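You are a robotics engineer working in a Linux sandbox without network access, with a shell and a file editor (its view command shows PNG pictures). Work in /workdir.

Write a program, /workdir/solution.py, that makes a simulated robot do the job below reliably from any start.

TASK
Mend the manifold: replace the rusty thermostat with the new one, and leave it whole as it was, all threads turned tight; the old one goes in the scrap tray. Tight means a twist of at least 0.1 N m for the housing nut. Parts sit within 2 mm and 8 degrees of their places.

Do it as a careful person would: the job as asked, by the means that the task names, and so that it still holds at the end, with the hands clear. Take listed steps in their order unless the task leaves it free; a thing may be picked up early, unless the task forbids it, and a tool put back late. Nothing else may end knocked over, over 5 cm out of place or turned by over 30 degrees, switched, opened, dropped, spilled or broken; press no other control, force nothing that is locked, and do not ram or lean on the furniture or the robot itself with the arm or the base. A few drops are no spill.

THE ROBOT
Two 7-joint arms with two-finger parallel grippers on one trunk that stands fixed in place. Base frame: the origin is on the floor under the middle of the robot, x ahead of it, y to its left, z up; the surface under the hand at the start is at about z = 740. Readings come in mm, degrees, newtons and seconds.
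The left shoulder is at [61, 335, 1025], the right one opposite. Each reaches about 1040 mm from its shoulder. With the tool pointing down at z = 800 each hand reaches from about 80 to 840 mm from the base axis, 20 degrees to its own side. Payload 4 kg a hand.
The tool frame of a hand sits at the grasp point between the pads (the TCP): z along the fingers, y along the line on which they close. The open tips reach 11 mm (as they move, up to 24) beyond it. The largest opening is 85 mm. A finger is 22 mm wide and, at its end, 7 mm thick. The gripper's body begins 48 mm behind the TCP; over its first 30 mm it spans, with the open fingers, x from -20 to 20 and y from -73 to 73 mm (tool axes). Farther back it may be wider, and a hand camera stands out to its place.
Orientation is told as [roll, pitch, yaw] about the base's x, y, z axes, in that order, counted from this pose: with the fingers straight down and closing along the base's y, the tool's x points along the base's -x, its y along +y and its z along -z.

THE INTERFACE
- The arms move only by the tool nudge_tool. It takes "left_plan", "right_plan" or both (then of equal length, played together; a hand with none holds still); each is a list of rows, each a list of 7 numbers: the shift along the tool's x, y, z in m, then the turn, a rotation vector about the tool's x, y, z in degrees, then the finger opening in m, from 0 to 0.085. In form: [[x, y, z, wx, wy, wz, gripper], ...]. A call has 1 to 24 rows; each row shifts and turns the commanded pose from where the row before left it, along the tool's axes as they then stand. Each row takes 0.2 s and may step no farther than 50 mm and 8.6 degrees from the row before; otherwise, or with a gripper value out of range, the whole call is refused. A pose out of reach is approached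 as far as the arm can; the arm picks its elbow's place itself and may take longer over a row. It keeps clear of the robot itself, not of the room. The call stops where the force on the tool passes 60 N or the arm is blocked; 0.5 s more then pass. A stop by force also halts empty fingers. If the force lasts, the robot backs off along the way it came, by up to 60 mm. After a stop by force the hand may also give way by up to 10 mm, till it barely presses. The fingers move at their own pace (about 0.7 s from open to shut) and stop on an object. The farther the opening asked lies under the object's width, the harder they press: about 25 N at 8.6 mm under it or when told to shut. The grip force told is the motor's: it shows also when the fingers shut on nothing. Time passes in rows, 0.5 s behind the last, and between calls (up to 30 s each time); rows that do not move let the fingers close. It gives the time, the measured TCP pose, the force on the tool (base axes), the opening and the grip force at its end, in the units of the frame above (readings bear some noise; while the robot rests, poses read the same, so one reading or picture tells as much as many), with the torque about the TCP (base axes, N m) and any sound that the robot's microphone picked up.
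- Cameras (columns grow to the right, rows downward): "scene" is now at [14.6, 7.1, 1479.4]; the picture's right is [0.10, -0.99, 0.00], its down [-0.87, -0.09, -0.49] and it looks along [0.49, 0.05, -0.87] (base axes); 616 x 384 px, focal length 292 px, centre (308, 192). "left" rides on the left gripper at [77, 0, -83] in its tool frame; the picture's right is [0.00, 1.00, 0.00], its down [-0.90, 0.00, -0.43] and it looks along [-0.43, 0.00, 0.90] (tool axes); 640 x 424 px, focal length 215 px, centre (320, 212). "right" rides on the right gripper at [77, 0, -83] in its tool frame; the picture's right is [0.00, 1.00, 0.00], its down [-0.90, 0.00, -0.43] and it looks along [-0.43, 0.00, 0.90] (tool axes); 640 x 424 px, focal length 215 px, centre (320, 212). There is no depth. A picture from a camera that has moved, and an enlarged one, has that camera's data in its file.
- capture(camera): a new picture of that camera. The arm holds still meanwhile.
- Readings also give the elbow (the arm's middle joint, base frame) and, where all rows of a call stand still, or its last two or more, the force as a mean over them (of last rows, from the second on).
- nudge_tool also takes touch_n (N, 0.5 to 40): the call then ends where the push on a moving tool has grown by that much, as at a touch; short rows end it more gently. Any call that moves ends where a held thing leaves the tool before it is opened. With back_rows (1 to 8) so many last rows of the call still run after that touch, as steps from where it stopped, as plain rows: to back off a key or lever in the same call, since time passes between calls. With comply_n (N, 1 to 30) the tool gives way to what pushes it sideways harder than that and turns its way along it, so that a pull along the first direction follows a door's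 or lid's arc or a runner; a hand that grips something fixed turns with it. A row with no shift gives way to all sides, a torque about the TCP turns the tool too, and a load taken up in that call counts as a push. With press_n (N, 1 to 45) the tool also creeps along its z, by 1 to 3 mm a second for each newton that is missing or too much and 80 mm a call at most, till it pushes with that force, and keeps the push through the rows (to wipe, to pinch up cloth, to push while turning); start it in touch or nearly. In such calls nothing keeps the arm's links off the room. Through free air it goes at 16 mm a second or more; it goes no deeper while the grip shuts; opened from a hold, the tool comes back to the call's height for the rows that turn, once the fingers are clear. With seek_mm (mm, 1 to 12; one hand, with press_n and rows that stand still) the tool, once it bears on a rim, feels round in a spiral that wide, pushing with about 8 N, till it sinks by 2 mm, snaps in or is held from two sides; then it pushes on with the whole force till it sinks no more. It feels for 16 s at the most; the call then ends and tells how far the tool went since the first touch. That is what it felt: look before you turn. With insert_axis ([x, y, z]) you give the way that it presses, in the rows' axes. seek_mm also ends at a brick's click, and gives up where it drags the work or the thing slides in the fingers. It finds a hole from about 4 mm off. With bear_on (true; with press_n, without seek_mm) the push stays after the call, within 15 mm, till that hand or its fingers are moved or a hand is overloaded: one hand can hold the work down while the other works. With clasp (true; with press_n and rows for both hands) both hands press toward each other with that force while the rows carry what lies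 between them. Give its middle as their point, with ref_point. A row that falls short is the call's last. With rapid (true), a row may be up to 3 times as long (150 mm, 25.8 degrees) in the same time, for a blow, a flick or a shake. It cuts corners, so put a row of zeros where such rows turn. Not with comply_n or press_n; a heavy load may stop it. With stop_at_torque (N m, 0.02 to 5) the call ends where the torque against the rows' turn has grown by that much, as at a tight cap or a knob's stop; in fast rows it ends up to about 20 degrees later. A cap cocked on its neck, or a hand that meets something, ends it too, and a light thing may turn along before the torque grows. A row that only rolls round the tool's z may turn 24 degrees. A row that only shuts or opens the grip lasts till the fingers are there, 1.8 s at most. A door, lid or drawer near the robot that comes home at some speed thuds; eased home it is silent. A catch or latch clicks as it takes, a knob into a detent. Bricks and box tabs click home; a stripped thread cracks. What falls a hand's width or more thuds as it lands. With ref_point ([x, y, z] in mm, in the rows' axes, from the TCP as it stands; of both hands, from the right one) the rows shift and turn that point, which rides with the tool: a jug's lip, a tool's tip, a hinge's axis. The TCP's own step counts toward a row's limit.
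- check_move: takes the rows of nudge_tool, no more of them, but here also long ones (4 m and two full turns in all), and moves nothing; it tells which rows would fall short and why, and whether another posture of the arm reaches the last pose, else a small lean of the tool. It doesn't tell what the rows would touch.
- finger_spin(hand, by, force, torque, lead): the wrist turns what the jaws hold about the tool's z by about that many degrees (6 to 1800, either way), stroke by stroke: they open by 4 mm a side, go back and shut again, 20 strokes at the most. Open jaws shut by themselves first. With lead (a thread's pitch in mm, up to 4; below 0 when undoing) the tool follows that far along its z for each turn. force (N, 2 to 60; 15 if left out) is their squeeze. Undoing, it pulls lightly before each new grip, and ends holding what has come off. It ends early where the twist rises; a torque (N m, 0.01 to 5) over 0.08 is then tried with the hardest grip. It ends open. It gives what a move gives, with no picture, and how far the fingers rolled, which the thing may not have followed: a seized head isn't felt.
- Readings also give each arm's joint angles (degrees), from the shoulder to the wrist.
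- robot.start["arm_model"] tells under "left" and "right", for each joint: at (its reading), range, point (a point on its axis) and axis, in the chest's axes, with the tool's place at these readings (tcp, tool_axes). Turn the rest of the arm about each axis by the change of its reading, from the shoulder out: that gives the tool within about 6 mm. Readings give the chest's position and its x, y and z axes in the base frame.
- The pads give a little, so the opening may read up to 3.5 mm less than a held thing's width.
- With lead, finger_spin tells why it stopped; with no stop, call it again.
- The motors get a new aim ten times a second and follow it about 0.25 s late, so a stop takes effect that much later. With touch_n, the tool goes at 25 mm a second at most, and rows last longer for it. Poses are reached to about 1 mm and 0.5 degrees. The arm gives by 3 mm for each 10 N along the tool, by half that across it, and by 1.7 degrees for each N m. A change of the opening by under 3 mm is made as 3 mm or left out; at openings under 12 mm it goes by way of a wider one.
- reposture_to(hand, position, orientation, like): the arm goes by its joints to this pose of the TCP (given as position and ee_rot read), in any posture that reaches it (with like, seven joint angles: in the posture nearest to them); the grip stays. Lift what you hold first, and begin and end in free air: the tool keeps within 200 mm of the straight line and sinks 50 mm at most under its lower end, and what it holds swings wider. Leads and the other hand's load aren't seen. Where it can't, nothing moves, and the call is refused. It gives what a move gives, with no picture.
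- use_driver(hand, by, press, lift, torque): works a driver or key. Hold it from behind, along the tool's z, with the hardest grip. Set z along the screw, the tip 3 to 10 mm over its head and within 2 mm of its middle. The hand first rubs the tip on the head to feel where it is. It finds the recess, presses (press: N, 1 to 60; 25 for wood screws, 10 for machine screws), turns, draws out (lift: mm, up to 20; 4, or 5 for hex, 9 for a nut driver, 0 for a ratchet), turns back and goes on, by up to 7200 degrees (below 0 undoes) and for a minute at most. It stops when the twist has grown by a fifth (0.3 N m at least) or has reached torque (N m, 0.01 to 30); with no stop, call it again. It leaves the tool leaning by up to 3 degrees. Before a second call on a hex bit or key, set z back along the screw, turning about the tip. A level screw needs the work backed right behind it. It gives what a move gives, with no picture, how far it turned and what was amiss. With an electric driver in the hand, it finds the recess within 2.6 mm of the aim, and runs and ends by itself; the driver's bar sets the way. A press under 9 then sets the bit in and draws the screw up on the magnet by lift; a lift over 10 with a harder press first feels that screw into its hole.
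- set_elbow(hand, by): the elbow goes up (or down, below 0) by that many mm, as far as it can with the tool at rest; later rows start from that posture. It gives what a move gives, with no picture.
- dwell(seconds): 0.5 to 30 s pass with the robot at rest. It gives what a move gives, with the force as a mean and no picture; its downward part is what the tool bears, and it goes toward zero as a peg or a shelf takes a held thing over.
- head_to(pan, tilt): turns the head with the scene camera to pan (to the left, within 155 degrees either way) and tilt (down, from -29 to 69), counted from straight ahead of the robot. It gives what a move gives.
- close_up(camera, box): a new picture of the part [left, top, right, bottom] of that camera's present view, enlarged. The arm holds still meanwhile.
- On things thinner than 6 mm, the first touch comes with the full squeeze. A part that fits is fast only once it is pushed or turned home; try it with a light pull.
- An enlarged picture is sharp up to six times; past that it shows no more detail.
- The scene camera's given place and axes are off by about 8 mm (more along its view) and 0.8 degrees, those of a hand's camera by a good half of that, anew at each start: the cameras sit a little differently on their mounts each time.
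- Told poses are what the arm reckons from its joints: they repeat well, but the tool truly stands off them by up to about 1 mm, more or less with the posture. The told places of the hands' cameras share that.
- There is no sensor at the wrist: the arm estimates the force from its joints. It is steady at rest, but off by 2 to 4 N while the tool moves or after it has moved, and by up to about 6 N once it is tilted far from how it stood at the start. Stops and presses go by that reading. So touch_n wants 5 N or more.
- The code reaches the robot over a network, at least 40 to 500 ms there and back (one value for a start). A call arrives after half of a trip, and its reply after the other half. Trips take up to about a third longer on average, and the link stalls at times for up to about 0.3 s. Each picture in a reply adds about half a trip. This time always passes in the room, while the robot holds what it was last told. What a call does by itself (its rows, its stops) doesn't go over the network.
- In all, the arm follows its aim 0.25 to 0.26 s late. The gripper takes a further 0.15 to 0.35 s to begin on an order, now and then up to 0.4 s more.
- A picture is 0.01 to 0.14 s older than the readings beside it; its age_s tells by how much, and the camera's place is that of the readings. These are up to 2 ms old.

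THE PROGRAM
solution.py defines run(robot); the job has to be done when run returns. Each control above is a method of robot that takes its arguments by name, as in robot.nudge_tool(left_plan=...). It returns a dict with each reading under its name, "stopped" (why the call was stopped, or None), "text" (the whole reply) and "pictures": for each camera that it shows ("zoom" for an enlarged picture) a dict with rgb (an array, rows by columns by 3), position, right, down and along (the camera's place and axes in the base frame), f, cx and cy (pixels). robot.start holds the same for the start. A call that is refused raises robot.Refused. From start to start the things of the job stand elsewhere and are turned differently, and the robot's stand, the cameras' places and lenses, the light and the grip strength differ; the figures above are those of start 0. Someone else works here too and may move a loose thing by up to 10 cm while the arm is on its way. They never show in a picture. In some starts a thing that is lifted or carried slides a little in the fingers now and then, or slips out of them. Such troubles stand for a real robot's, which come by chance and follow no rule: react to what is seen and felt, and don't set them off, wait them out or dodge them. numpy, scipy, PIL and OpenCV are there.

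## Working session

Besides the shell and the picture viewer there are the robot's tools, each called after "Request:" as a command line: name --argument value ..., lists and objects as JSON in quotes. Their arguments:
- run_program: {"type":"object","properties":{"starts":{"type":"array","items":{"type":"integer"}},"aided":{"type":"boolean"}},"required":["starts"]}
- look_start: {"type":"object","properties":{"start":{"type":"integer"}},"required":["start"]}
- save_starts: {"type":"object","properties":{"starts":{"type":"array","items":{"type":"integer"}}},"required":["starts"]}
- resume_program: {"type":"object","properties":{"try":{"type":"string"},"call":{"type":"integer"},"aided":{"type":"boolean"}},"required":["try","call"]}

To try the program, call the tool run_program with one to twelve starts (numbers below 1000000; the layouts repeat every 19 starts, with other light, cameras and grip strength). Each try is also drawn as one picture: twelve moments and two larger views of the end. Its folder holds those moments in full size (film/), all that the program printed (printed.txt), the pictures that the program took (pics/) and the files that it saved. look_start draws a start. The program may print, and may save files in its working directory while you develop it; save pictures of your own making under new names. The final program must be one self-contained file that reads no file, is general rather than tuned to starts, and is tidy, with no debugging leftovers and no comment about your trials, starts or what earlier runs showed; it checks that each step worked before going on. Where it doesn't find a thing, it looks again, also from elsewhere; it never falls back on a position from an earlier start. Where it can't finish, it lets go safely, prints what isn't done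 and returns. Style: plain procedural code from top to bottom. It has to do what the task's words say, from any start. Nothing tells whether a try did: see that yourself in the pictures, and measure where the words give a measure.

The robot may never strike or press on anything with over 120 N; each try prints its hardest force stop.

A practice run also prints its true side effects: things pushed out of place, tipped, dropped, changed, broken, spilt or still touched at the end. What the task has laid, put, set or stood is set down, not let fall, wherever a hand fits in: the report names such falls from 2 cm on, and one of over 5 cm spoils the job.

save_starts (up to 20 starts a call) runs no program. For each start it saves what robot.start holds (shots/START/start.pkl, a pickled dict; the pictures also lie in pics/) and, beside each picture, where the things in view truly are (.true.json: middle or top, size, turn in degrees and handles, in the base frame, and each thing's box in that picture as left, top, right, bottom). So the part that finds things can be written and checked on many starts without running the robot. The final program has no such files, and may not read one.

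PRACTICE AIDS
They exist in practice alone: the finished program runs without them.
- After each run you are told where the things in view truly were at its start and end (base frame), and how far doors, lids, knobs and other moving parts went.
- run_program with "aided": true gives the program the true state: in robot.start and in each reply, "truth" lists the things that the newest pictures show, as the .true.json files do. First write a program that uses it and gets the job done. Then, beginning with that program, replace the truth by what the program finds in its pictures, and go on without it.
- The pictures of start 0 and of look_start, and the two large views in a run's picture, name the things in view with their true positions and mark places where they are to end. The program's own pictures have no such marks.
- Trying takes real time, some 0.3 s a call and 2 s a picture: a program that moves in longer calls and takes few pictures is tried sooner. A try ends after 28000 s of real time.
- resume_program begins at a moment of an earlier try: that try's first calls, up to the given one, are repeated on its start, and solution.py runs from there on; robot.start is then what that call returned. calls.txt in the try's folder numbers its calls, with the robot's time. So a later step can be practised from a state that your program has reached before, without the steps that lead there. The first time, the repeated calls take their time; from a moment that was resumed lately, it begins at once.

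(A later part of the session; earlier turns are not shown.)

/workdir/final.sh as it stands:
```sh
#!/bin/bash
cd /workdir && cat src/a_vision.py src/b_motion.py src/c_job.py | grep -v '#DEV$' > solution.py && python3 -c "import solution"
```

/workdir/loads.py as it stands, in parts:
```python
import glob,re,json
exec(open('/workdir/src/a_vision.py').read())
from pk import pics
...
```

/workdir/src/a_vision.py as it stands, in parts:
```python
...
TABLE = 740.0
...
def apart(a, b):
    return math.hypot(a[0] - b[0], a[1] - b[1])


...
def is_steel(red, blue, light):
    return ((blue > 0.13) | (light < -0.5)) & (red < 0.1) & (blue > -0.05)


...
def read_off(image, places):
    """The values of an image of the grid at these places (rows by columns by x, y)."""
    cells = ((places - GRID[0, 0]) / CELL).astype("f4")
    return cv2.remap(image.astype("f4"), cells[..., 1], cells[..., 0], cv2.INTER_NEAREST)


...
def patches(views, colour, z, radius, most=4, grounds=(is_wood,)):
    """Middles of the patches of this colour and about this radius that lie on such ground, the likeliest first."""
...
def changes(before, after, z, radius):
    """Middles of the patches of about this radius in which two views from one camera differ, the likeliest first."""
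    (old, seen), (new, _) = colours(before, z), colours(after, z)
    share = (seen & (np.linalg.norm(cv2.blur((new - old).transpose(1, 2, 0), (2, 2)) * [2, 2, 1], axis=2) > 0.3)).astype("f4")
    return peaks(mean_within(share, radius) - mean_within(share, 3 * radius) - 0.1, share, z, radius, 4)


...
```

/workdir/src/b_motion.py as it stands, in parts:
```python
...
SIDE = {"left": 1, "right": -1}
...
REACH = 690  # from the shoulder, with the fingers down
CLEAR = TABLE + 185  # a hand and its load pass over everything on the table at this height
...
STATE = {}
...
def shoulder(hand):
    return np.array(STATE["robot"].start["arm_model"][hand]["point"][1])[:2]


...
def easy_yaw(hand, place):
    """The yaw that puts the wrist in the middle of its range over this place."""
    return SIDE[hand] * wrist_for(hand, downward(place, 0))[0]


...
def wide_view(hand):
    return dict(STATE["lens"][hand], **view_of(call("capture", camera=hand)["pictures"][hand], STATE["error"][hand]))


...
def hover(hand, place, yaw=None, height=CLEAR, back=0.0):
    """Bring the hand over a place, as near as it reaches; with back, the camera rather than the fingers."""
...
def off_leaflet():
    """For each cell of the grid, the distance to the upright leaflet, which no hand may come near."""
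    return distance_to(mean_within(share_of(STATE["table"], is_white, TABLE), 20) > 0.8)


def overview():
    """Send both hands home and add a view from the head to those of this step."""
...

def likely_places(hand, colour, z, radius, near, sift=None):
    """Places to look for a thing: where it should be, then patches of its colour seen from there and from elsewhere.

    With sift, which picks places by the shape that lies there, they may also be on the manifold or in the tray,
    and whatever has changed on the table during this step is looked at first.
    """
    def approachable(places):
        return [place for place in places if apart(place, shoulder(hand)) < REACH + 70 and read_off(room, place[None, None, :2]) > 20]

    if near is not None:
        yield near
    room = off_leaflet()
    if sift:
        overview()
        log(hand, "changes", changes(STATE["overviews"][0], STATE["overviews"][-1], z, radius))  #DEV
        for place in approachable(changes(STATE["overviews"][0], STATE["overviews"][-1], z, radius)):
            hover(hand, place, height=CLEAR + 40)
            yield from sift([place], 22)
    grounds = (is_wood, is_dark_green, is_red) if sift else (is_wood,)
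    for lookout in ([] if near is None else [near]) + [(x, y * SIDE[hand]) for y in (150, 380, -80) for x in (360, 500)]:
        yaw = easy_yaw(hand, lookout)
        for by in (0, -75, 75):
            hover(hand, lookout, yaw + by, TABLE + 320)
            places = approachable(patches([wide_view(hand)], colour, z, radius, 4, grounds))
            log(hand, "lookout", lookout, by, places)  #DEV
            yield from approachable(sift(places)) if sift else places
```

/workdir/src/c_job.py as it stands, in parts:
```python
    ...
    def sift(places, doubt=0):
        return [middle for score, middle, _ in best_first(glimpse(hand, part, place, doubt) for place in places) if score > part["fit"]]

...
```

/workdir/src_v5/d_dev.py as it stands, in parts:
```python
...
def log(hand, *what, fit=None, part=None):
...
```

```bash
cd /workdir && sed -n 1,400p src/c_job.py
```

```text
# ---------------------------------------------------------------- finding the things

SEAT_Z = TABLE + 72
LUG = 10.0  # a tight nut's height over the seat
THREAD = 7.5  # how far it rises before it comes off
PITCH = 1.25
STUB = np.array([45.0, 55.0, -44.0])  # the manifold's brass hose stub, from the seat

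# size: radius of its patch of colour; frame: radius of a close-up; fit: least score of a true fit; middle and grip:
# heights of its middle and of the TCP over its origin; across: the tool's yaw on it; widths: what the jaws may read on it.
# flank tells how it is taken when it lies: at z along its axis, with the tips at least so far over the ground; and how
# far it is turned in one go, for which share of that the hand leans as it takes it.
# handles are where else it can be pinched: (z along its axis, its axes along which the jaws may shut, thickness).
NUT = {"shape": NUT_SHAPE, "colour": is_brass, "size": 8, "frame": 22, "fit": 0.58, "middle": 5.5, "grip": 28.0,
       "across": 0, "symmetry": 60, "opening": 24, "widths": (11.5, 15.3), "handles": [(6, (1, 1, 1), 13.5)],
       "flank": {"lying": 98, "z": 14, "over": 2.5, "turn": 60, "share": 0, "opening": 26, "widths": (11.5, 18)}}
NUTS = {STUDS[0]: dict(NUT, name="first nut", stud=STUDS[0]), STUDS[1]: dict(NUT, name="second nut", stud=STUDS[1])}
HOUSING = {"name": "housing", "shape": HOUSING_SHAPE, "colour": is_steel, "size": 35, "frame": 62, "fit": 0.45, "middle": 30, "grip": 61.0,
           "across": 90, "symmetry": 180, "opening": 55, "widths": (30, 36), "handles": [(50, (1, 1, 0), 33)],
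           "flank": {"lying": 108, "z": 52, "over": 6, "turn": 60, "share": 0, "opening": 50, "widths": (30, 37)}}
NEW = {"name": "new thermostat", "shape": THERMOSTAT_SHAPE, "colour": is_steel, "size": 22, "frame": 40, "fit": 0.45, "middle": 0, "grip": 32.5,
       "across": 0, "symmetry": 180, "opening": 28, "widths": (9, 14), "handles": [(16, (0, 1, 0), 12), (-15, (1, 1, 0), 26), (1, (1, 1, 0), 54)],
       "flank": {"lying": 59, "z": 1.2, "over": 10, "turn": 80, "share": 0.35, "opening": 68, "widths": (50, 56)}}
RUSTY = dict(NEW, name="rusty thermostat", colour=is_brown)
PARTS = [*NUTS.values(), HOUSING, NEW, RUSTY]

# Rounded blocks: (x, y, half length, half width, radius, height).
MANIFOLD_BLOCKS = ([(0, 0, 900, 900, 0, -72), (0, 0, 100, 55, 0, -60), (0, 0, 72, 40, 0, -31), (*STUB[:2], 8, 15, 0, -35), (0, 0, 0, 0, 36, 0)]
                   + [(x, y, 0, 0, 8, -54) for x in (-90, 90) for y in (-41, 41)]
                   + [(x, 0, 0, 0, radius, height) for x in STUDS for radius, height in ((13, 0), (5, 20))])
HOUSING_BLOCKS = [(0, 0, 0, 0, 35, 10), (0, 0, 28, 0, 22, 10), (0, 0, 47, 0, 13, 10), (0, 0, 0, 0, 29, 28), (0, 0, 0, 0, 18, 66)]
TRAY_BLOCKS = [(x, 0, 2, 60, 0, 28) for x in (-73, 73)] + [(0, y, 75, 2, 0, 28) for y in (-58, 58)]


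def room_over(points, frame, blocks):
    """By how much these points stay over the blocks of a thing."""
    local, blocks = ((points - frame[0]) @ frame[1])[:, None], np.array(blocks)
    over = np.linalg.norm(np.maximum(np.abs(local[..., :2] - blocks[:, :2]) - blocks[:, 2:4], 0), axis=2) < blocks[:, 4] + 1.5
    return (local[..., 2] - blocks[:, 5])[over].min(initial=100.0)


def middle_of(part, pose):
    return pose[0] + pose[1][:, 2] * part["middle"]


def stands(pose):
    return tilt_of(pose[1][:, 2]) < 25


def resting_height(part, rotation):
    """How far the part's lowest point lies under its origin."""
    radius, bottom, top, x = part["shape"]["solids"].T
    up = rotation[2]
    solids = x * up[0] + np.minimum(bottom * up[2], top * up[2]) - radius * math.hypot(up[0], up[1])
    return -min(solids.min(), (part["shape"]["round"][:, :3] @ up).min())


def steady(model, views, fit):
    """A fit that is nearly upright is made again as an upright one."""
    if tilt_of(fit[1][1][:, 2]) > 3:
        return fit
    return refine(model, views, (fit[1][0], upright(fit[1][1])), 0.5, [0, 0, 1])


def stud_at(x):
    return STATE["seat"][0] + STATE["seat"][1][:, 0] * x


def recognise(part, views, middles, reach):
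    """The part's best fit near a row of places: (score, pose), with no score if it cannot lie so or is the other thermostat."""
    fits = [search(part["shape"], views, middles, reach, lean=2, middle=part["middle"])]
    if fits[0][0] < part["fit"] + 0.18:
        fits.append(search(part["shape"], views, middles, reach, EVERY_WAY, 5, part["middle"]))
    score, pose = steady(part["shape"], views, best_first(fits)[0])
    log(STATE["working"], "recognise", len(views), part["name"], fits[0][0], fit=(score, pose), part=part)  #DEV
    other = part["shape"] is THERMOSTAT_SHAPE and looks_rusty(views[-1], pose[0]) != (part is RUSTY)
    sunk = -room_over(pose[0] + part["shape"]["round"][:, :3] @ pose[1].T, STATE["seat"], MANIFOLD_BLOCKS[:3])
    log(STATE["working"], "sunk", sunk) if sunk > 6 else 0  #DEV
    return 0 if other or sunk > 12 else score, pose


def glimpse(hand, part, place, doubt=0):
    """The part's best fit in a picture of this place, at any height: (score, its middle, the view)."""
    view, reach = look(hand, place, part["frame"] + 20 + doubt), 8 + part["size"] / 2 + doubt
    if "stud" in part:
        seat, box = STATE["seat"], np.array(list(itertools.product((-1, 1), repeat=3)))
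        other_brass = [STUB + box * [10, 18, 10], [-part["stud"], 0, LUG + 9.5] + box * 9.5]
        patch = brass_near(view, place, [seat[0] + corners @ seat[1].T for corners in other_brass])
        if patch is None:
            return 0, place, view
        (place, view), reach = patch, 5
    score, pose = recognise(part, [view], along_sight(view, place, np.linspace(TABLE + 5, SEAT_Z + 45, 20)), reach)
    return score, middle_of(part, pose), view


def locate(hand, part):
    """A loose part's pose, however it lies. It has to look right from two sides."""
    def sift(places, doubt=0):
        return [middle for score, middle, _ in best_first(glimpse(hand, part, place, doubt) for place in places) if score > part["fit"]]

    for place in likely_places(hand, part["colour"], TABLE + part["size"], part["size"], STATE["near"].get(part["name"]), sift):
        yaw, first = easy_yaw(hand, place), None
        for by in (0, 70, -70):
            hover(hand, place, yaw + by)
            score, middle, view = glimpse(hand, part, place)
            if first:
                middles = along_sight(first, place, place[2] + np.linspace(-20, 20, 17))
                both, pose = recognise(part, [first, view], middles, 2 + part["size"] / 4)
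                if both > part["fit"]:
                    STATE["near"][part["name"]] = middle_of(part, pose)
                    return pose
            if score > part["fit"]:
                first, place = view, middle
            elif by and not first:
                break
    raise Missing(part, "nowhere to be seen")


def find_seat(hand):
    """The pose of the thermostat's seat on the manifold, with or without the housing on it."""
    for place in likely_places(hand, is_dark_green, TABLE + 25, 70, STATE["seat"][0]):
        place = at_height(place, SEAT_Z)
        hover(hand, place, back=60)
        views = [look(hand, place + UP * 15, 85)]
        for reach in (5, 45):
            score, pose = best_first(search(model, views, [place], reach) for model in (SEAT_SHAPE, HOUSING_SHAPE))[0]
            log(hand, "seat", fit=(score, pose))  #DEV
            if score > 0.5:
                STATE["seat"] = twin_nearest(pose, STATE["seat"][1], 180)
                return STATE["seat"]
    raise Trouble("the manifold is nowhere to be seen")


def find_tray(hand):
    """The middle of the scrap tray's floor. Notes how its rim lies."""
    for place in likely_places(hand, is_red, TABLE + 10, 55, STATE["near"].get("tray")):
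        hover(hand, place, height=CLEAR + 80, back=60)
        view = wide_view(hand)
        for tray in patches([view], is_red, TABLE + 28, 55, 1):
            red = (mean_within(share_of([view], is_red, TABLE + 28), 6) > 0.5) & (np.linalg.norm(GRID - tray[:2], axis=2) < 110)
            middle, sides, angle = cv2.minAreaRect(GRID[red].astype("f4"))
            log(hand, "tray", np.array(middle), np.array(sides), angle + 90 * (sides[0] < sides[1]), [(t["centre"], t["yaw"]) for t in STATE["reading"].get("truth", []) if t["name"] == "scrap tray" and "centre" in t])  #DEV
            if apart(middle, place) < 30:
                STATE["tray"] = at_height(middle, TABLE), spin(angle + 90 * (sides[0] < sides[1]))
                STATE["near"]["tray"] = at_height(middle, TABLE + 4)
                return STATE["near"]["tray"]
    raise Trouble("the scrap tray is nowhere to be seen")


def free_spot(hand, near, room, sideways=0.0, but=None):
    """A bare place on the table close to near, with this much room round it and that far to both sides of the arm."""
    wood = share_of(STATE["table"], is_wood, TABLE)
    things = [(STATE["near"][part["name"]], 1.6 * part["size"] + 10) for part in PARTS if part is not but and part["name"] in STATE["near"]]
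    clearances = [np.linalg.norm(GRID - place[:2], axis=2) - radius for place, radius in things + STATE["taken"] + [(STATE["seat"][0], 95)]]
    clearance = np.min(clearances + [distance_to(mean_within(wood, 5) < 0.45), off_leaflet() - 60], 0)
    arm = GRID - shoulder(hand)
    least = np.min([read_off(clearance, GRID + way * unit(arm)[..., ::-1] * [-1, 1]) for way in (-sideways, 0, sideways)], 0)
    off_edge = distance_to(mean_within(wood, 80) < 0.1) - 55
    awkward = np.abs(np.linalg.norm(arm, axis=2) - 450) - 140
    cost = np.linalg.norm(GRID - near[:2], axis=2) - 2 * np.minimum(least, room + 25) - 2 * np.minimum(off_edge, 120)
    cost += 30 * (np.maximum(room - least, 0) + np.maximum(awkward, 0)) + sideways / 15 * np.maximum(-SIDE[hand] * GRID[..., 1], 0)
    log(hand, "spot", GRID.reshape(-1, 2)[cost.argmin()], least.ravel()[cost.argmin()], room, off_edge.ravel()[cost.argmin()])  #DEV
    return at_height(GRID.reshape(-1, 2)[cost.argmin()], TABLE)


# ---------------------------------------------------------------- picking and placing

def tips_beyond(opening):
    return 24.2 - 13.2 * (opening / 85) ** 3


def headroom(part, grip):
    """By how much the fingers, body and camera stay over the table, manifold, housing and tray in this grip."""
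    half, tips = grip["opening"] / 2, tips_beyond(grip["opening"])
    fingers = [(x, half + y, z) for x in (-11, -5.5, 0, 5.5, 11) for y, z in ((0, tips), (7, tips), (14, -5), (22, -15), (30, -25))]
    body = [(x, y, -48) for x in (-20, 0, 20) for y in range(0, 76, 5)] + [(x, y, -65) for x in range(-40, 101, 10) for y in (0, 12, 25)]
    points = np.array(fingers + body)
    points = grip["tool"][0] + np.vstack([points, points * [1, -1, 1]]) @ grip["tool"][1].T
    things = [(STATE["seat"], MANIFOLD_BLOCKS)] + ([(STATE["tray"], TRAY_BLOCKS)] if "tray" in STATE else [])
    if part is not HOUSING:
        things.append(((STATE["near"].get(HOUSING["name"], STATE["seat"][0] + UP * 30) - UP * 30, STATE["seat"][1]), HOUSING_BLOCKS))
    return min(room_over(points, *thing) for thing in things)


def cornered(part, grips):
    return STATE["misses"] > 1 or max(headroom(part, grip) for grip in grips) < 0


def on_top(part, pose):
    """Grips on a standing part from above."""
    place = pose[0] + pose[1][:, 2] * part["grip"]
    return [dict(part, tool=(place, twin @ spin(part["across"]) @ FINGERS_DOWN)) for twin in twins(pose[1], part["symmetry"])]


def on_flank(part, pose, lean=0.0, yaws=(180,)):
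    """Grips on a lying part across its level diameter; at yaw 180 the camera is on the side of the part's top."""
    flank = part["flank"]
    tips = pose[0] + pose[1][:, 2] * flank["z"]
    tips[2] = max(tips[2] - 13, pose[0][2] - resting_height(part, pose[1]) + flank["over"])
    rotations = [spin(heading(pose[1])) @ turn([0, lean, 0]) @ spin(yaw) @ FINGERS_DOWN for yaw in yaws]
    return [dict(flank, tool=(tips - rotation[:, 2] * tips_beyond(flank["widths"][1]), rotation)) for rotation in rotations]


def pinches(part, pose):
    """Grips on any handle of a part however it lies, upright or leaning, with the middle or an edge of the pads."""
    points = pose[0] + part["shape"]["edges"][:, :3] @ pose[1].T
    ground, grips = pose[0][2] - resting_height(part, pose[1]), []
    for z, ways, thickness in part["handles"]:
        closings = unit(spin(np.arange(0.0, 360, 15))[:, :, 0] @ pose[1] * ways) @ pose[1].T
        for closing, lean, off in itertools.product(np.unique(closings.round(4), axis=0), range(-30, 31, 15), (-6, 0, 6)):
            rotation = spin(bearing(closing) - 90) @ turn([90 - tilt_of(closing), 0, 0]) @ turn([0, lean, 0]) @ FINGERS_DOWN
            tips = pose[0] + pose[1][:, 2] * z + rotation[:, 0] * off
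            lowest = tips[2] - np.abs(rotation[2, :2]) @ [11, thickness / 2 + 10]
            depth, slant = min(7, (lowest - ground - 2.5) / -rotation[2, 2]), tilt_of(-rotation[:, 2])
            tips = tips + rotation[:, 2] * depth
            local = (points - tips) @ rotation
            span = 2 * np.abs(local[(np.abs(local[:, 0]) < 12.5) & (local[:, 2] < 1.5), 1]).max(initial=thickness / 2)
            if slant < 42 and depth > 0.5 and span < thickness + 8:
                grips.append({"tool": (tips - rotation[:, 2] * tips_beyond(thickness), rotation), "opening": span + 4 + thickness / 8,
                              "widths": (thickness - 5.5, thickness + 5.5), "cost": 2 * slant + 5 * abs(off) - 5 * depth + thickness})
    return grips


def onto_flange(tool):
    """Stops that shut the jaws on a standing nut as low as can be, with their tips resting on its flange."""
    return [14.5, raised(tool, -2.8), 0]


def hold(hand, part, pose):
    STATE["load"][hand] = {"part": part, "pose": compose(inverse(tool_pose(hand)), pose), "width": width(hand),
                           "at rest": upright(pose[1]) if stands(pose) else pose[1]}
    STATE["dropped"].discard(part["name"])


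def let_go(hand, opening, back=35):
    forget_load(hand)
    place, rotation = STATE["aim"][hand]
    move(hand, opening, (place - rotation[:, 2] * back, rotation), step=12)


def grasp(hand, part, pose, grips):
    """Take a part in the easiest of these grips that has room, after a last look from close by. After a miss, vary the choice."""
    if apart(pose[0], shoulder(hand)) > max(REACH, apart(pose[0], shoulder(OTHER[hand]))):
        raise Missing(part, f"out of the {hand} hand's reach")
    grips = [dict(grip, room=min(headroom(part, grip), 1)) for grip in grips]
    grip = min(grips, default=None, key=lambda grip: strain(hand, grip["tool"]) + grip.get("cost", 0) - 100 * grip["room"]
               - 15 * STATE["misses"] * RANDOM.gumbel())
    if grip is None or grip["room"] < -15:
        raise Trouble(f"there is no room for the hand at the {part['name']}")
    (place, rotation), opening = grip["tool"], grip["opening"]
    log(hand, "grip", len(grips), "room", float(grip["room"]), "cost", grip.get("cost"), "slant", tilt_of(-rotation[:, 2]), grip["widths"], "open", opening)  #DEV
    fly(hand, (place - rotation[:, 2] * 45, rotation), opening)
    views = [look(hand, middle_of(part, pose), part["frame"])]
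    score, seen = steady(part["shape"], views, best_first(refine(part["shape"], views, pose, shift, 2) for shift in (0.5, 1, 2.5))[0])
    log(hand, "last look", fit=(score, seen), part=part)  #DEV
    STATE["misses"] += 1
    if score < part["fit"] - 0.1:
        raise Trouble(f"the {part['name']} is no longer where it was")
    place, rotation = place + seen[0] - pose[0], spin(turn_vector(seen[1] @ pose[1].T)[2]) @ rotation
    move(hand, (place - rotation[:, 2] * 30, rotation))
    blocked = move(hand, (place, rotation), step=5, touch=10)
    if not blocked:
        move(hand, *(onto_flange((place, rotation)) if "stud" in grip and tilt_of(seen[1][:, 2]) < 5 else [0]))
    log(hand, "grasp", blocked, tool_pose(hand)[0] - place)  #DEV
    if blocked or not grip["widths"][0] < width(hand) < grip["widths"][1]:
        let_go(hand, opening, 45)
        raise Trouble(f"the jaws missed the {part['name']}")
    STATE["misses"] = 0
    hold(hand, part, seen)
    move(hand, raised(STATE["aim"][hand], 36), step=6)


def past_fingers(hand, model, pose):
    """The model without the edges that the fingers hide from the hand's camera, or run close beside."""
    place, rotation = compose(inverse(tool_pose(hand)), pose)
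    points = place + model["edges"][:, :3] @ rotation.T
    x, y, z = np.moveaxis(points + np.multiply.outer(np.linspace(0, 0.4, 21), STATE["lens"][hand]["at"] - points), 2, 0)
    hidden = (np.abs(x) < 11) & (np.abs(np.abs(y) - width(hand) / 2 - 4) < 5) & (z < tips_beyond(width(hand)))
    return dict(model, edges=model["edges"][~hidden.any(0)])


def check_load(hand):
    """See how the part sits in the fingers now. Gives the view."""
    load = STATE["load"][hand]
    part, expected = load["part"], load_pose(hand)
    view = look(hand, middle_of(part, expected) - UP * 10, part["frame"] + 5)
    sight = unit(expected[0] - view["at"])
    model = past_fingers(hand, part["shape"], expected)
    slides = [sunk for sunk in (0, 0, 2, 4, 6, 9, 14, 20) if sunk < part["size"] + 2]
    fits = [refine(model, [view], raised(expected, -sunk), 1.2, 2.5, 3 * sight) for sunk in slides]
    score, (place, rotation) = steady(model, [view], best_first(fits)[0])
    # One picture tells little of the distance, and a load slides down rather than sideways.
    farther = (place - expected[0])[:2] @ sight[:2] / (sight[:2] @ sight[:2] + 0.01)
    place = place - sight * np.clip(farther / 2, -0.8, 0.8)
    log(hand, "load", (place - expected[0]) @ tool_pose(hand)[1], farther, turn_vector(rotation @ expected[1].T) @ tool_pose(hand)[1], fit=(score, (place, rotation)), part=part)  #DEV
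    if score > 0.35:
        load["pose"] = compose(inverse(tool_pose(hand)), (place, rotation))
    return view


def tool_for(hand, pose):
    """The tool pose that puts the hand's load into this pose."""
    return compose(pose, inverse(STATE["load"][hand]["pose"]))


def bring_over(hand, place, rotations, height):
    """Carry the load over a place, in the easiest of these rotations. Gives its goal and a view of it."""
    goal = min(((place, rotation) for rotation in rotations), key=lambda pose: strain(hand, tool_for(hand, pose)))
    fly(hand, raised(tool_for(hand, goal), height))
    return goal, check_load(hand)


def lower(hand, goal, entry=0.0):
    """Lower the load to its goal till it touches, straight over the last stretch (entry). Tells how far over it it is."""
    tool = tool_for(hand, goal)
    move(hand, raised(tool, entry + 13))
    if not move(hand, raised(tool, entry + 3), step=3, touch=6):
        lag = (STATE["aim"][hand][0] - tool_pose(hand)[0]) * [1, 1, 0]
        move(hand, raised((tool[0] + lag, tool[1]), entry + 1.5))
        move(hand, raised(STATE["aim"][hand], -entry - 8), step=1.5, touch=6)
    log(hand, "lowered", tool_pose(hand)[0] - tool[0])  #DEV
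    return tool_pose(hand)[0][2] - tool[0][2]


def lift_off(hand, why):
    move(hand, raised(STATE["aim"][hand], 25), step=6)
    raise Trouble(why)


def set_down(hand, spot, rotations):
    """Put the load on the table or in the tray and let go."""
    part = STATE["load"][hand]["part"]
    goal, _ = bring_over(hand, spot + UP * resting_height(part, rotations[0]), rotations, 22)
    if lower(hand, goal) > 4:
        STATE["taken"].append((spot, 30))
        lift_off(hand, f"something is in the way of the {part['name']}")
    let_go(hand, width(hand) + 15)


def park(hand, near=None):
    """Set the load on a free spot near the manifold; a nut on its own side, so that it never passes over the opening."""
    part = STATE["load"][hand]["part"]
    near = stud_at(2.5 * part.get("stud", 0)) if near is None else near
    set_down(hand, free_spot(hand, near, 25 + 1.25 * part["size"], but=part), [STATE["load"][hand]["at rest"]])


def turn_up(hand, part, pose):
    """One step toward standing a lying part up, on a free spot where the hand can lean across its arm, away from the manifold.

    Where the hand has no room, or has to lean to take the part too, it first only lays it ready there.
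    """
    flank, tilt, way = part["flank"], tilt_of(pose[1][:, 2]), heading(pose[1])
    spot = free_spot(hand, pose[0], 55, 90, part)
    arm = bearing(spot[:2] - shoulder(hand))
    across = arm + math.copysign(90, wrap(bearing(STATE["seat"][0] - spot) - arm))
    by = min(tilt, flank["turn"])
    grips = on_flank(part, pose, flank["share"] * by)
    ready = not flank["share"] or (apart(pose[0], spot) < 60 and abs(wrap(way - across)) < 30)
    if not ready or cornered(part, grips):
        by = tilt - flank["lying"] if tilt < 100 else 0
        grips = on_flank(part, pose, 0, (0, 180))
    grasp(hand, part, pose, grips)
    set_down(hand, spot, [spin(across) @ turn([0, -by, 0]) @ spin(-way) @ pose[1]])


def fetch(hand, part, pose):
    """Take a loose part by its top, after getting it out of a corner and standing it up if need be."""
    for _ in range(6):
        if apart(pose[0], STATE["near"].get("tray", pose[0])) < 130:
            find_tray(hand)
        pose = twin_nearest(pose, STATE["seat"][1], part["symmetry"])
        grips = on_top(part, pose) if stands(pose) else on_flank(part, pose, 0, (0, 180))
        if cornered(part, grips):
            grasp(hand, part, pose, pinches(part, pose))
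            park(hand)
        elif stands(pose):
            return grasp(hand, part, pose, grips)
        else:
            turn_up(hand, part, pose)
        pose = locate(hand, part)
    raise Trouble(f"the {part['name']} will not stand up")


# ---------------------------------------------------------------- the nuts

def rise_of(nut):
    return nut[0][2] - SEAT_Z - LUG


def nut_on_stud(hand, seat, x):
    """The pose of the nut on this stud, or None."""
    place, views = stud_at(x) + UP * (LUG + 6), []
    yaw = easy_yaw(hand, place)
    outward = bearing(place - seat[0]) + 180
    for by in sorted((-90, -45, 0, 45, 90), key=lambda by: abs(wrap(outward + by - yaw)))[:2]:
        hover(hand, place, outward + by)
        views.append(look(hand, place, 28))
    score, pose = search(NUT_SHAPE, views, place + np.outer(np.linspace(-8, 8, 11), UP), 2)
```

```bash
cd /workdir && sed -n 400,760p src/c_job.py; cat src/d_dev.py; cat steel.py firstlook.py
```

```text
    score, pose = search(NUT_SHAPE, views, place + np.outer(np.linspace(-8, 8, 11), UP), 2)
    log(hand, "nut on stud", fit=(score, pose), part=NUTS[x])  #DEV
    return pose if score > 0.55 else None


def stroke_middle(hand, seat, place):
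    """The yaw round which the jaws can turn a nut by 30 degrees either way without meeting the housing."""
    return min(bearing(seat[1][:, 0]) + np.array([0, 180]), key=lambda yaw: strain(hand, downward(place, yaw)))


def grip_nut(hand, nut, middle, way):
    """Shut the jaws on the flats of a nut on its stud, with room for a stroke this way (1 undoes). Gives their place and yaw."""
    yaw = middle + way * (wrap(way * (bearing(nut[1][:, 0]) - middle) + 6, 60) - 6)
    tool = downward(nut[0] + UP * (NUT["grip"] - min(rise_of(nut), 0)), yaw)
    fly(hand, raised(tool, 58), 20)
    if move(hand, tool, step=5, touch=10):
        raise Trouble("the jaws met something over the nut")
    move(hand, 0)
    check_nut_grip(hand)
    return tool[0], yaw


def check_nut_grip(hand):
    if not NUT["widths"][0] < width(hand) < NUT["widths"][1]:
        raise Trouble("the jaws lost the nut's flats")


def yields(hand, yaw):
    """Pull lightly on the nut while turning it to this yaw. Tells whether it is free of its stud."""
    before = tool_pose(hand)[0][2]
    move(hand, downward(at_height(STATE["aim"][hand][0], before + 3.6), yaw))
    log(hand, "pull", tool_pose(hand)[0][2] - before)  #DEV
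    return tool_pose(hand)[0][2] - before > 1.3


def unscrew(hand, seat, part, nut):
    """Turn a nut off its stud and keep it in the jaws. The last strokes overshoot, so that it is never left at its thread's very end."""
    middle = stroke_middle(hand, seat, nut[0])
    place, _ = grip_nut(hand, nut, middle, 1)
    for rise in np.arange(min(max(rise_of(nut), 0), THREAD), THREAD + 2.5, PITCH / 6):
        if rise > THREAD - 1.5 and yields(hand, middle + 40):
            hold(hand, part, (tool_pose(hand)[0] - UP * (NUT["grip"] - 1.8), spin(middle + 40)))
            return move(hand, raised(STATE["aim"][hand], 15), step=4)
        stroke, place = downward(place, middle + 30), place + UP * PITCH / 6
        back = downward(place, middle - 30)
        move(hand, stroke, 20, back, *(onto_flange(back) if rise > THREAD - 1.5 else [0]))
        log(hand, "regrip", tool_pose(hand)[0][2] - place[2]) if rise > THREAD - 1.5 else 0  #DEV
        check_nut_grip(hand)
    raise Trouble(f"the {part['name']} does not come off")


def start_nut(hand, seat, x):
    """Set the held nut on its stud and turn it till a pull shows that its thread has caught."""
    stud = stud_at(x)
    middle = stroke_middle(hand, seat, stud)
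    rotation = upright(spin(middle + 30) @ FINGERS_DOWN @ STATE["load"][hand]["pose"][1])
    for doubt in (0, 0, -1.5, 1.5, -3):
        goal, view = bring_over(hand, stud + UP * (LUG + THREAD), [rotation], 24)
        score, (tip, _) = best_first(refine(STUD_SHAPE, [view], (stud, seat[1]), [shift, shift, 0], 0) for shift in (0.5, 2))[0]
        log(hand, "stud", score, tip - stud)  #DEV
        if score < 0.3:
            break
        place = at_height(tip, goal[0][2]) + unit(view["at"] - tip) * [doubt, doubt, 0] * 2
        lower(hand, (place, rotation), 2)
        nut = load_pose(hand)[0]
        move(hand, compose((nut, spin(-60)), compose((-nut, np.eye(3)), STATE["aim"][hand])), step=1)
        seated, before = STATE["aim"][hand], tool_pose(hand)[0][2]
        move(hand, raised(seated, 4.5))
        log(hand, "tug", tool_pose(hand)[0][2] - before)  #DEV
        if tool_pose(hand)[0][2] - before < 1.2:
            move(hand, seated)
            return let_go(hand, 20, 58)
        move(hand, raised(seated, 25), step=6)
    raise Trouble("the nut has not caught its thread")


def run_down(hand, seat, nut):
    """Screw a nut down, stroke by stroke, till it begins to lever the shut jaws apart."""
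    middle = stroke_middle(hand, seat, nut[0])
    place, yaw = grip_nut(hand, nut, middle, -1)
    flats = min(width(hand), 13.0)
    while place[2] > SEAT_Z + LUG + NUT["grip"] - 1.2 and width(hand) < flats + 0.8:
        new_grip = []
        if yaw < middle - 28:
            yaw = middle + 30
            new_grip = [20, downward(place, yaw), 0]
        by = min(30, yaw - middle + 30)
        yaw, place = yaw - by, place - UP * PITCH * by / 360
        move(hand, *new_grip, downward(place, yaw))
        check_nut_grip(hand)
    log(hand, "down", place[2] - NUT["grip"])  #DEV
    let_go(hand, 19, 58)


def is_tight(hand, seat, nut):
    """Twist a nut till it levers the jaws apart, which takes their squeeze times the length of a flat. Tells whether it bore that."""
    middle = stroke_middle(hand, seat, nut[0])
    place, yaw = grip_nut(hand, nut, middle, -1)
    flats, twist = min(width(hand), 13.0), 0.0
    trace = [(0, width(hand), STATE["reading"][hand + "_moment"][2])]  #DEV
    for by in range(4, 32, 4):
        move(hand, downward(place, yaw - by))
        trace.append((by, width(hand), STATE["reading"][hand + "_moment"][2]))  #DEV
        if width(hand) > flats + 1.0:
            twist = STATE["reading"][hand + "_grip_force"] * 0.0075
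            break
    move(hand, 19)  #DEV
    log(hand, "twist", twist, trace, STATE["reading"][hand + "_moment"][2])  #DEV
    let_go(hand, 19, 58)
    return twist > 0.1


# ---------------------------------------------------------------- the steps
# Each step looks at how things stand, takes the work further, and tells whether it has found it done.

def align_head():
    """Shift the head's camera so that it sees the manifold where the hands do. The housing hides the far side from it."""
    head = STATE["overviews"][0]
    for patch in patches([head], is_dark_green, TABLE + 25, 70, 1):
        shift = (STATE["seat"][0] - patch - [20, 0, 0]) * [1, 1, 0]
        log("left", "head", shift)  #DEV
        if np.linalg.norm(shift) < 70:
            STATE["table"][0] = dict(head, at=head["at"] + shift)


def calibrate(hand):
    """Learn how this hand's camera sits on it, from the housing on the manifold."""
    for place in likely_places(hand, is_dark_green, TABLE + 25, 70, STATE["near"].get("manifold")):
        yaw, place = easy_yaw(hand, place), at_height(place, SEAT_Z)
        hover(hand, place, yaw, CLEAR + 60)
        pictures = [close_up(hand, place + UP * 30, 100)]
        view = view_of(pictures[0])
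        score, pose = search(HOUSING_SHAPE, [view], along_sight(view, place, SEAT_Z + np.array([-8, 0, 8])), 50, lean=1)
        log(hand, "first", fit=(score, pose))  #DEV
        if score < HOUSING["fit"]:
            continue
        place = STATE["near"]["manifold"] = at_height(pose[0], SEAT_Z)
        for by, shift in ((-80, 0), (0, spin(yaw)[:, 1] * 45), (80, 0)):
            hover(hand, place + shift, yaw + by)
            pictures.append(close_up(hand, place + UP * 30, 70))
            STATE["table"].append(wide_view(hand))
        error, pose = mount_error(pictures, np.zeros(6), (place, upright(pose[1])))
        scores = [match(HOUSING_SHAPE, [view_of(picture, error)], pose[0][None], pose[1][None], 0.3)[0] for picture in pictures]
        log(hand, "calibrated", error, np.array(scores), fit=(min(scores), pose), part=HOUSING)  #DEV
        brass = mean_within(share_of(STATE["table"], is_brass, SEAT_Z + STUB[2]), 8)
        rotations = twins(pose[1], 180)
        stubs = read_off(brass, (pose[0] + rotations @ STUB)[None, :, :2])
        log(hand, "stub", stubs, bearing(rotations[stubs.argmax()][:, 0]))  #DEV
        STATE["error"][hand], STATE["seat"] = error, (pose[0], rotations[stubs.argmax()])
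        align_head()
        return min(scores) > HOUSING["fit"]
    raise Trouble("the manifold is nowhere to be seen")


def set_aside(hand, part):
    if not STATE["load"][hand]:
        pose = locate(hand, part)
        in_tray = "tray" in STATE["near"] and apart(pose[0], STATE["near"]["tray"]) < 68
        if tilt_of(pose[1][:, 2]) < 10 and pose[0][2] < TABLE + 6 and not in_tray:
            return True
        fetch(hand, part, pose)
    park(hand)
    return False


def bring_closer(hand, part):
    """Put a part where both hands reach it."""
    if not STATE["load"][hand]:
        pose = locate(hand, part)
        grasp(hand, part, pose, pinches(part, pose))
    park(hand, np.array([350.0, 0.0]))
    return True


def take_off_nut(hand, x):
    part = NUTS[x]
    if not STATE["load"][hand] and apart(STATE["near"].get(part["name"], stud_at(x)), stud_at(x)) < 20:
        seat = find_seat(hand)
        nut = nut_on_stud(hand, seat, x)
        if nut is not None:
            STATE["near"][part["name"]] = middle_of(part, nut)
            unscrew(hand, seat, part, nut)
        elif part["name"] not in STATE["near"]:
            raise Trouble(f"the {part['name']} is not to be seen on its stud")
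    return set_aside(hand, part)


def take_off_housing(hand):
    if not STATE["load"][hand] and HOUSING["name"] not in STATE["near"]:
        fetch(hand, HOUSING, find_seat(hand))
    return set_aside(hand, HOUSING)


def scrap_rusty(hand):
    if RUSTY["name"] not in STATE["near"]:
        STATE["near"][RUSTY["name"]] = find_seat(hand)[0]
    tray = find_tray(hand)
    if not STATE["load"][hand]:
        pose = locate(hand, RUSTY)
        if apart(pose[0], tray) < 45 and pose[0][2] < TABLE + 38 and RUSTY["name"] not in STATE["dropped"]:
            return True
        grips = on_top(RUSTY, pose)
        grasp(hand, RUSTY, pose, grips if stands(pose) and not cornered(RUSTY, grips) else pinches(RUSTY, pose))
    set_down(hand, tray, spin(np.arange(0.0, 360, 30)) @ STATE["load"][hand]["at rest"])
    return False


def put_on_seat(hand, part, depth, entry):
    """Fit the new thermostat into its recess, or the housing over its studs."""
    if not STATE["load"][hand]:
        pose, seat = locate(hand, part), STATE["seat"]
        askew = abs(wrap(bearing(pose[1][:, 0]) - bearing(seat[1][:, 0]), 180))
        log(hand, "sits", pose[0] - seat[0] + UP * depth, askew)  #DEV
        home = apart(pose[0], seat[0]) < 2 and pose[0][2] < SEAT_Z - depth + 1.5 and tilt_of(pose[1][:, 2]) < 2 and askew < 4
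        if home and part["name"] not in STATE["dropped"]:
            return True
        fetch(hand, part, pose)
    seat = find_seat(hand)
    goal, _ = bring_over(hand, seat[0] - UP * depth, [seat[1]] if part is HOUSING else twins(seat[1], 180), entry + 22)
    if abs(lower(hand, goal, entry)) > 2:
        lift_off(hand, f"the {part['name']} has not gone home")
    let_go(hand, part["opening"])
    return False


def put_on_nut(hand, x):
    if not STATE["load"][hand]:
        seat = find_seat(hand)
        nut = nut_on_stud(hand, seat, x)
        if nut is not None:
            if rise_of(nut) < 1.2:
                return True
            run_down(hand, seat, nut)
            return False
        fetch(hand, NUTS[x], locate(hand, NUTS[x]))
    else:
        find_seat(hand)
    start_nut(hand, STATE["seat"], x)
    return False


def tighten_nut(hand, x):
    seat = find_seat(hand)
    nut = nut_on_stud(hand, seat, x)
    if nut is None:
        raise Trouble(f"the {NUTS[x]['name']} is not on its stud")
    return is_tight(hand, seat, nut) and rise_of(nut) < 1.2


STEPS = [
    ("get the left hand's bearings", "left", calibrate, ()),
    ("get the right hand's bearings", "right", calibrate, ()),
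    ("take off the first nut", "right", take_off_nut, (STUDS[0],)),
    ("take off the second nut", "right", take_off_nut, (STUDS[1],)),
    ("take off the housing", "right", take_off_housing, ()),
    ("put the rusty thermostat in the scrap tray", "right", scrap_rusty, ()),
    ("fit the new thermostat", "left", put_on_seat, (NEW, 3, 3)),
    ("put the housing back", "right", put_on_seat, (HOUSING, 0, 20)),
    ("put the first nut back", "right", put_on_nut, (STUDS[0],)),
    ("put the second nut back", "right", put_on_nut, (STUDS[1],)),
    ("tighten the first nut", "right", tighten_nut, (STUDS[0],)),
    ("tighten the second nut", "right", tighten_nut, (STUDS[1],)),
    ("see that the rusty thermostat is still in the tray", "right", scrap_rusty, ()),
]


# ---------------------------------------------------------------- the job

def begin(robot):
    """Take stock of the arms and of what the first pictures show."""
    STATE.update(robot=robot, reading=dict(robot.start), aim={}, jaws={}, load={}, error={}, lens={}, near={},
                 dropped=set(), misses=0)
    pictures = robot.start["pictures"]
    views = STATE["table"] = [with_cast(view_of(pictures["scene"]))]
    for hand in SIDE:
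        place, rotation = STATE["aim"][hand] = tool_pose(hand)
        STATE["jaws"][hand], STATE["load"][hand], STATE["error"][hand] = 85, None, np.zeros(6)
        view = view_of(pictures[hand])
        view = with_cast(dict(view, fingers=view["centre"][1] + 0.08 * view["f"]))
        log(hand, "cast", view["cast"], views[0]["cast"])  #DEV
        STATE["lens"][hand] = dict(view, at=(view["at"] - place) @ rotation, axes=rotation.T @ view["axes"])
        views.append(view)
    for name, colour, height, radius in (("manifold", is_dark_green, 25, 70), ("tray", is_red, 10, 55), (NEW["name"], is_steel, 30, 22)):
        STATE["near"].update({name: place for place in patches(views, colour, TABLE + height, radius, 1)})
    spare = STATE["near"].get(NEW["name"])
    cups = [] if spare is None else [cup for cup in patches(views, is_brown, TABLE + 35, 14) if apart(cup, spare) < 130]
    STATE["taken"] = [(cup, 80) for cup in cups]


def back_off(hand):
    """After trouble: free the fingers of whatever they don't carry and rise; an arm at the end of its reach starts afresh."""
    if not STATE["load"][hand] and STATE["jaws"][hand] == 0:
        move(hand, width(hand) + 7)
    cramped, (place, rotation) = STATE.pop("cramped", False), STATE["aim"][hand]
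    try:
        move(hand, (at_height(place, max(place[2], TABLE + 360 if cramped else CLEAR)), rotation), step=15)
    except Trouble:
        cramped = STATE.pop("cramped", False)
    if cramped:
        STATE["misses"] += 1
        unwind(hand)


def work(hand, step, arguments):
    """Repeat a step till it finds its work done. What this hand cannot see or reach, the other brings closer."""
    patience, trouble = 14, None
    while patience > -8:
        try:
            if trouble:
                back_off(hand)
            if patience <= 0 or (isinstance(trouble, Missing) and step is bring_closer):
                break
            if isinstance(trouble, Missing):
                work(OTHER[hand], bring_closer, (trouble.part,))
            if hand != STATE["working"]:
                overview()
                STATE["working"] = hand
            if step(hand, *arguments):
                return True
            trouble = None
        except Trouble as caught:
            print("Trouble:", caught)
            log(hand, "TROUBLE", str(caught))  #DEV
            trouble = caught
        patience -= 5 if isinstance(trouble, Missing) else 1
    return False


def withdraw(hand):
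    """Set down what the hand still holds and take it out of the way."""
    if STATE["load"][hand]:
        park(hand)
    go_home(hand)
    return True


def run(robot):
    begin(robot)
    for number, (what, hand, step, arguments) in enumerate(STEPS):
        log(hand, "STEP", what)  #DEV
        STATE.update(working=None, overviews=[])
        if not work(hand, step, arguments):
            print("Not done:", "; ".join(left[0] for left in STEPS[number:]))
            break
    else:
        print("Done: the new thermostat is in, both nuts are tight and the rusty one is in the scrap tray.")
    for hand in ("right", "left"):
        work(hand, withdraw, ())


np.set_printoptions(precision=2, suppress=True, linewidth=250)
LOG = open("log.txt", "w")
def log(hand, *what, fit=None, part=None):
    r = STATE["reading"]; extra = ""
    if fit:
        p, R = fit[1]
        extra = "score %.2f at %s tilt %.1f yaw %.1f" % (fit[0], p, tilt_of(R[:, 2]), bearing(R[:, 0]))
        kind = part and ("nut" if "nut" in part["name"] else part["name"])
        name = part and {"nut": "housing nut", "housing": "thermostat housing", "new thermostat": "thermostat"}.get(kind, kind)
        ts = [t for t in r.get("truth", []) if t["name"] == name and "centre" in t]
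        if ts:
            c = p + R[:, 2] * {"nut": 5.5, "housing": 33}.get(kind, -4)
            t = min(ts, key=lambda t: np.linalg.norm(t["centre"] - c))
            extra += " | off %s tilt %s dyaw %.0f" % (c - t["centre"], t["tilt"], wrap(bearing(R[:, 0]) - t["yaw"] - (30 if kind == "nut" else 0), part["symmetry"]))
    print("%6.1f %s" % (r["clock"], hand[0]), *[np.round(w, 2) if isinstance(w, (float, np.floating)) else w for w in what], extra, "| w", r[hand + "_width"], "g", r[hand + "_grip_force"], "J", [round(j) for j in r[hand + "_joint angles"]], flush=True, file=LOG)


def rejoin(robot, errors):
    robot.start["pictures"] = {c: robot.capture(camera=c)["pictures"][c] for c in ("scene", "left", "right")}
    robot.start.update({k: v for k, v in robot.dwell(seconds=0.5).items() if k != "pictures"})
    begin(robot)
    for hand, e in errors.items():
        STATE["error"][hand] = np.array(e)
import pickle,glob,json,sys,cv2,math
import numpy as np
import solution as S
from solution import GRID,mean_within,peaks,apart,TABLE
from multiprocessing import Pool
np.set_printoptions(precision=2,suppress=True,linewidth=200)
def tones(v,z):
    rgb,seen=S.from_above(v,z); t,_=S.colours(v,z); return (*t,rgb.min(2),rgb.max(2)),seen
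V={
 'old':lambda r,b,l,lo,hi:((b>.13)|(l<-.5))&(r<.1)&(b>-.05),
 'glare':lambda r,b,l,lo,hi:((b>.13)|(l<-.5))&(r<.1)&(b>-.05)&(hi<249),
 'l.35':lambda r,b,l,lo,hi:((b>.13)|(l<-.35))&(r<.1)&(b>-.05)&(hi<249),
 'l.25':lambda r,b,l,lo,hi:((b>.13)|(l<-.25))&(r<.1)&(b>-.05)&(hi<249),
 'mix':lambda r,b,l,lo,hi:((b>.13)|(b-.3*l>.14))&(r<.1)&(b>-.05)&(hi<249),
 'mix2':lambda r,b,l,lo,hi:((b>.13)|(b-.3*l>.11))&(r<.1)&(b>-.05)&(hi<249),
}
def one(d):
    st=pickle.load(open(d+'/start.pkl','rb'))
    views=[]
    for c in ('scene','left','right'):
        v=S.view_of(st['pictures'][c])
        if c!='scene': v['fingers']=v['centre'][1]+.08*v['f']
        views.append(S.with_cast(v))
    T=None
    for c in ('scene','left','right'):
        j=json.load(open(f'{d}/pics/000_{c}.true.json'))
        for t in (j if isinstance(j,list) else j.get('things',[])):
            if t['name']=='thermostat': T=np.array(t['centre'])
    ts=[tones(v,770) for v in views]; out={}
    area=(GRID[...,0]<680)
    for k,f in V.items():
        res=[]
        for sel in ((0,1,2),(0,),(1,),(2,)):
            cnt=np.maximum(sum(ts[i][1].astype(int) for i in sel),1)
            sh=(sum((f(*ts[i][0])&ts[i][1]).astype(int) for i in sel)/cnt).astype('f4')
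            g=(sum(((S.is_wood(*ts[i][0][:3])|((ts[i][0][4]>248)&(k!='old')))&ts[i][1]).astype(int) for i in sel)/cnt).astype('f4')
            a=(mean_within(g,77)*77**2-mean_within(g,42)*42**2)/(77**2-42**2)
            sc=mean_within(sh,22)*a**3*area; near=np.linalg.norm(GRID-T[:2],axis=2)
            good,bad=sc[near<25].max(),sc[near>60].max()
            P=peaks(sc,sh,770,22,5); rank=next((i for i,p in enumerate(P) if apart(p,T)<30),9)
            res.append((rank,good/max(bad,1e-3)))
        out[k]=res
    return out
if __name__=='__main__':
    D=sorted(glob.glob('shots/*'))
    with Pool(2) as p: O=p.map(one,D)
    for k in V:
        a=np.array([o[k] for o in O])
        print(k.ljust(6),*[f"| {n}: miss1 {(a[:,i,0]>0).sum()} miss3 {(a[:,i,0]>2).sum()} ratio {np.percentile(a[:,i,1],[0,5,50])}" for i,n in enumerate(('all','scene','left','right'))],[D[i][6:] for i in np.flatnonzero(a[:,0,0]>0)])
import pickle,glob,json,sys
import numpy as np
import solution as S
np.set_printoptions(precision=2,suppress=True,linewidth=200)
S.log=lambda *a,**k:0
class Rb: pass
rows=[]
for d in sorted(glob.glob('shots/*')):
    r=Rb(); r.start=pickle.load(open(d+'/start.pkl','rb')); S.STATE.clear(); S.begin(r)
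    T={}
    for c in ('scene','left','right'):
        j=json.load(open(f'{d}/pics/000_{c}.true.json'))
        for t in (j if isinstance(j,list) else j.get('things',[])):
            if 'centre' in t: T[t['name']]=np.array(t['centre'])
    e=[S.apart(S.STATE['near'][k],T[n]) if k in S.STATE['near'] and n in T else -1 for k,n in (('manifold','water manifold'),('tray','scrap tray'),('new thermostat','thermostat'))]
    cup=min([S.apart(c,T['spare part board']) for c,_ in S.STATE['taken']],default=-1) if 'spare part board' in T else -2
    rows.append([int(d.split('/')[1]),*e,cup])
    if max(e)>30 or min(e)<0 or not 0<=cup<35 or d.endswith('/69'): print(np.array(rows[-1]),[v['cast'] for v in S.STATE['table']])
a=np.array(rows); print(len(a),np.percentile(a[:,1:],[0,50,95,100],axis=0))
```

```bash
cd /workdir && cp -r src src_v6 && python3 - <<'E'
import re
p='src/a_vision.py'; s=open(p).read()
s=s.replace('''    return ((blue > 0.13) | (light < -0.5)) & (red < 0.1) & (blue > -0.05)''','''    return (blue - 0.3 * np.minimum(light, 0) > 0.135) & (red < 0.1) & (blue > -0.05)''')
open(p,'w').write(s)
p='src/b_motion.py'; s=open(p).read()
old=s[s.index("def likely_places"):]
new='''def likely_places(hand, colour, z, radius, near, sift=None):
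    """Places to look for a thing: where it should be, then patches of its colour seen from there and from elsewhere.

    With sift, which picks places by the shape that lies there, they may also be on the manifold or in the tray,
    and what the head sees changed during this step, or in that colour, is looked at first.
    """
    def approachable(places):
        return [place for place in places if apart(place, shoulder(hand)) < REACH + 70 and read_off(room, place[None, None, :2]) > 20]

    if near is not None:
        yield near
    room = off_leaflet()
    if sift:
        overview()
        first, last = STATE["overviews"][0], STATE["overviews"][-1]
        log(hand, "changes", changes(first, last, z, radius), patches([last], colour, z, radius, 8))  #DEV
        for place in approachable(changes(first, last, z, radius)) + approachable(patches([last], colour, z, radius, 8))[:3]:
            hover(hand, place, height=CLEAR + 40)
            yield from sift([place], 22)
    for lookout in ([] if near is None else [near]) + [(x, y * SIDE[hand]) for y in (150, 380, -80) for x in (360, 500)]:
        yaw = easy_yaw(hand, lookout)
        for by in (0, -75, 75):
            hover(hand, lookout, yaw + by, TABLE + 320)
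            places = approachable(patches([wide_view(hand)], colour, z, radius, 4, grounds))
            log(hand, "lookout", lookout, by, places)  #DEV
            yield from approachable(sift(places)) if sift else places
'''
new=new.replace('''    for lookout in (''','''    grounds = (is_wood, is_dark_green, is_red) if sift else (is_wood,)
    for lookout in (''')
s=s.replace(old,new)
open(p,'w').write(s)
E
ls runs | sed 's/_.*//' | sort | uniq -c | tail -12; ls runs/040_start69/pics | head -20; cat pk.py; ls shots | wc -l; ls shots | tr '\n' ' '
```

```text
      6 021
      6 022
     10 023
     10 024
     10 025
      1 026
      1 027
      1 028
     12 029
     12 030
     12 031
     12 040
000_left.json
000_left.png
000_right.json
000_right.png
000_scene.json
000_scene.png
008_scene.json
008_scene.png
011_zoom.json
011_zoom.png
015_zoom.json
015_zoom.png
016_left.json
016_left.png
020_zoom.json
020_zoom.png
021_left.json
021_left.png
024_zoom.json
024_zoom.png
import glob
def pics(run):
    """(time, file) of every picture taken by a close_up or capture call."""
    calls=[l.split() for l in open(f'runs/{run}/calls.txt')]
    times=[(float(c[1]),c[3]) for c in calls if c[3] in('close_up','capture')]
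    files=[f for f in sorted(glob.glob(f'runs/{run}/pics/*.png'),key=lambda f:int(f.split('/')[-1].split('_')[0])) if not f.split('/')[-1].startswith('000_')]
    return [(t,f) for (t,k),f in zip(times,files)]
def near(run,t,kind=''):
    return min((p for p in pics(run) if kind in p[1]),key=lambda p:abs(p[0]-t))[1]
198
0 1 10 1000 1001 1002 1003 1004 1005 1006 1007 1008 1009 1010 1011 1012 1013 1014 1015 1016 1017 1018 1019 1020 1021 1022 1023 1024 1025 1026 1027 1028 1029 1030 1031 1032 1033 1034 1035 1036 1037 1038 1039 1040 1041 1042 1043 1044 1045 1046 1047 1048 1049 1050 1051 1052 1053 1054 1055 1056 1057 1058 1059 1060 1061 1062 1063 1064 1065 1066 1067 1068 1069 1070 1071 1072 1073 1074 1075 1076 1077 1078 1079 1080 1081 1082 1083 1084 1085 1086 1087 1088 1089 1090 1091 1092 1093 1094 1095 1096 1097 1098 1099 11 1100 1101 1102 1103 1104 1105 1106 1107 1108 1109 1110 1111 1112 1113 1114 1115 1116 1117 1118 1119 1120 1121 1122 1123 1124 1125 1126 1127 1128 1129 1130 1131 1132 1133 1134 1135 1136 1137 1138 1139 1140 1141 1142 1143 1144 1145 1146 1147 1148 1149 1150 1151 1152 1153 1154 1155 1156 1157 1158 12 13 14 15 16 17 18 19 2 20 21 22 23 24 25 26 27 28 29 3 30 31 32 33 34 35 36 37 4 5 6 69 7 8 9 
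```

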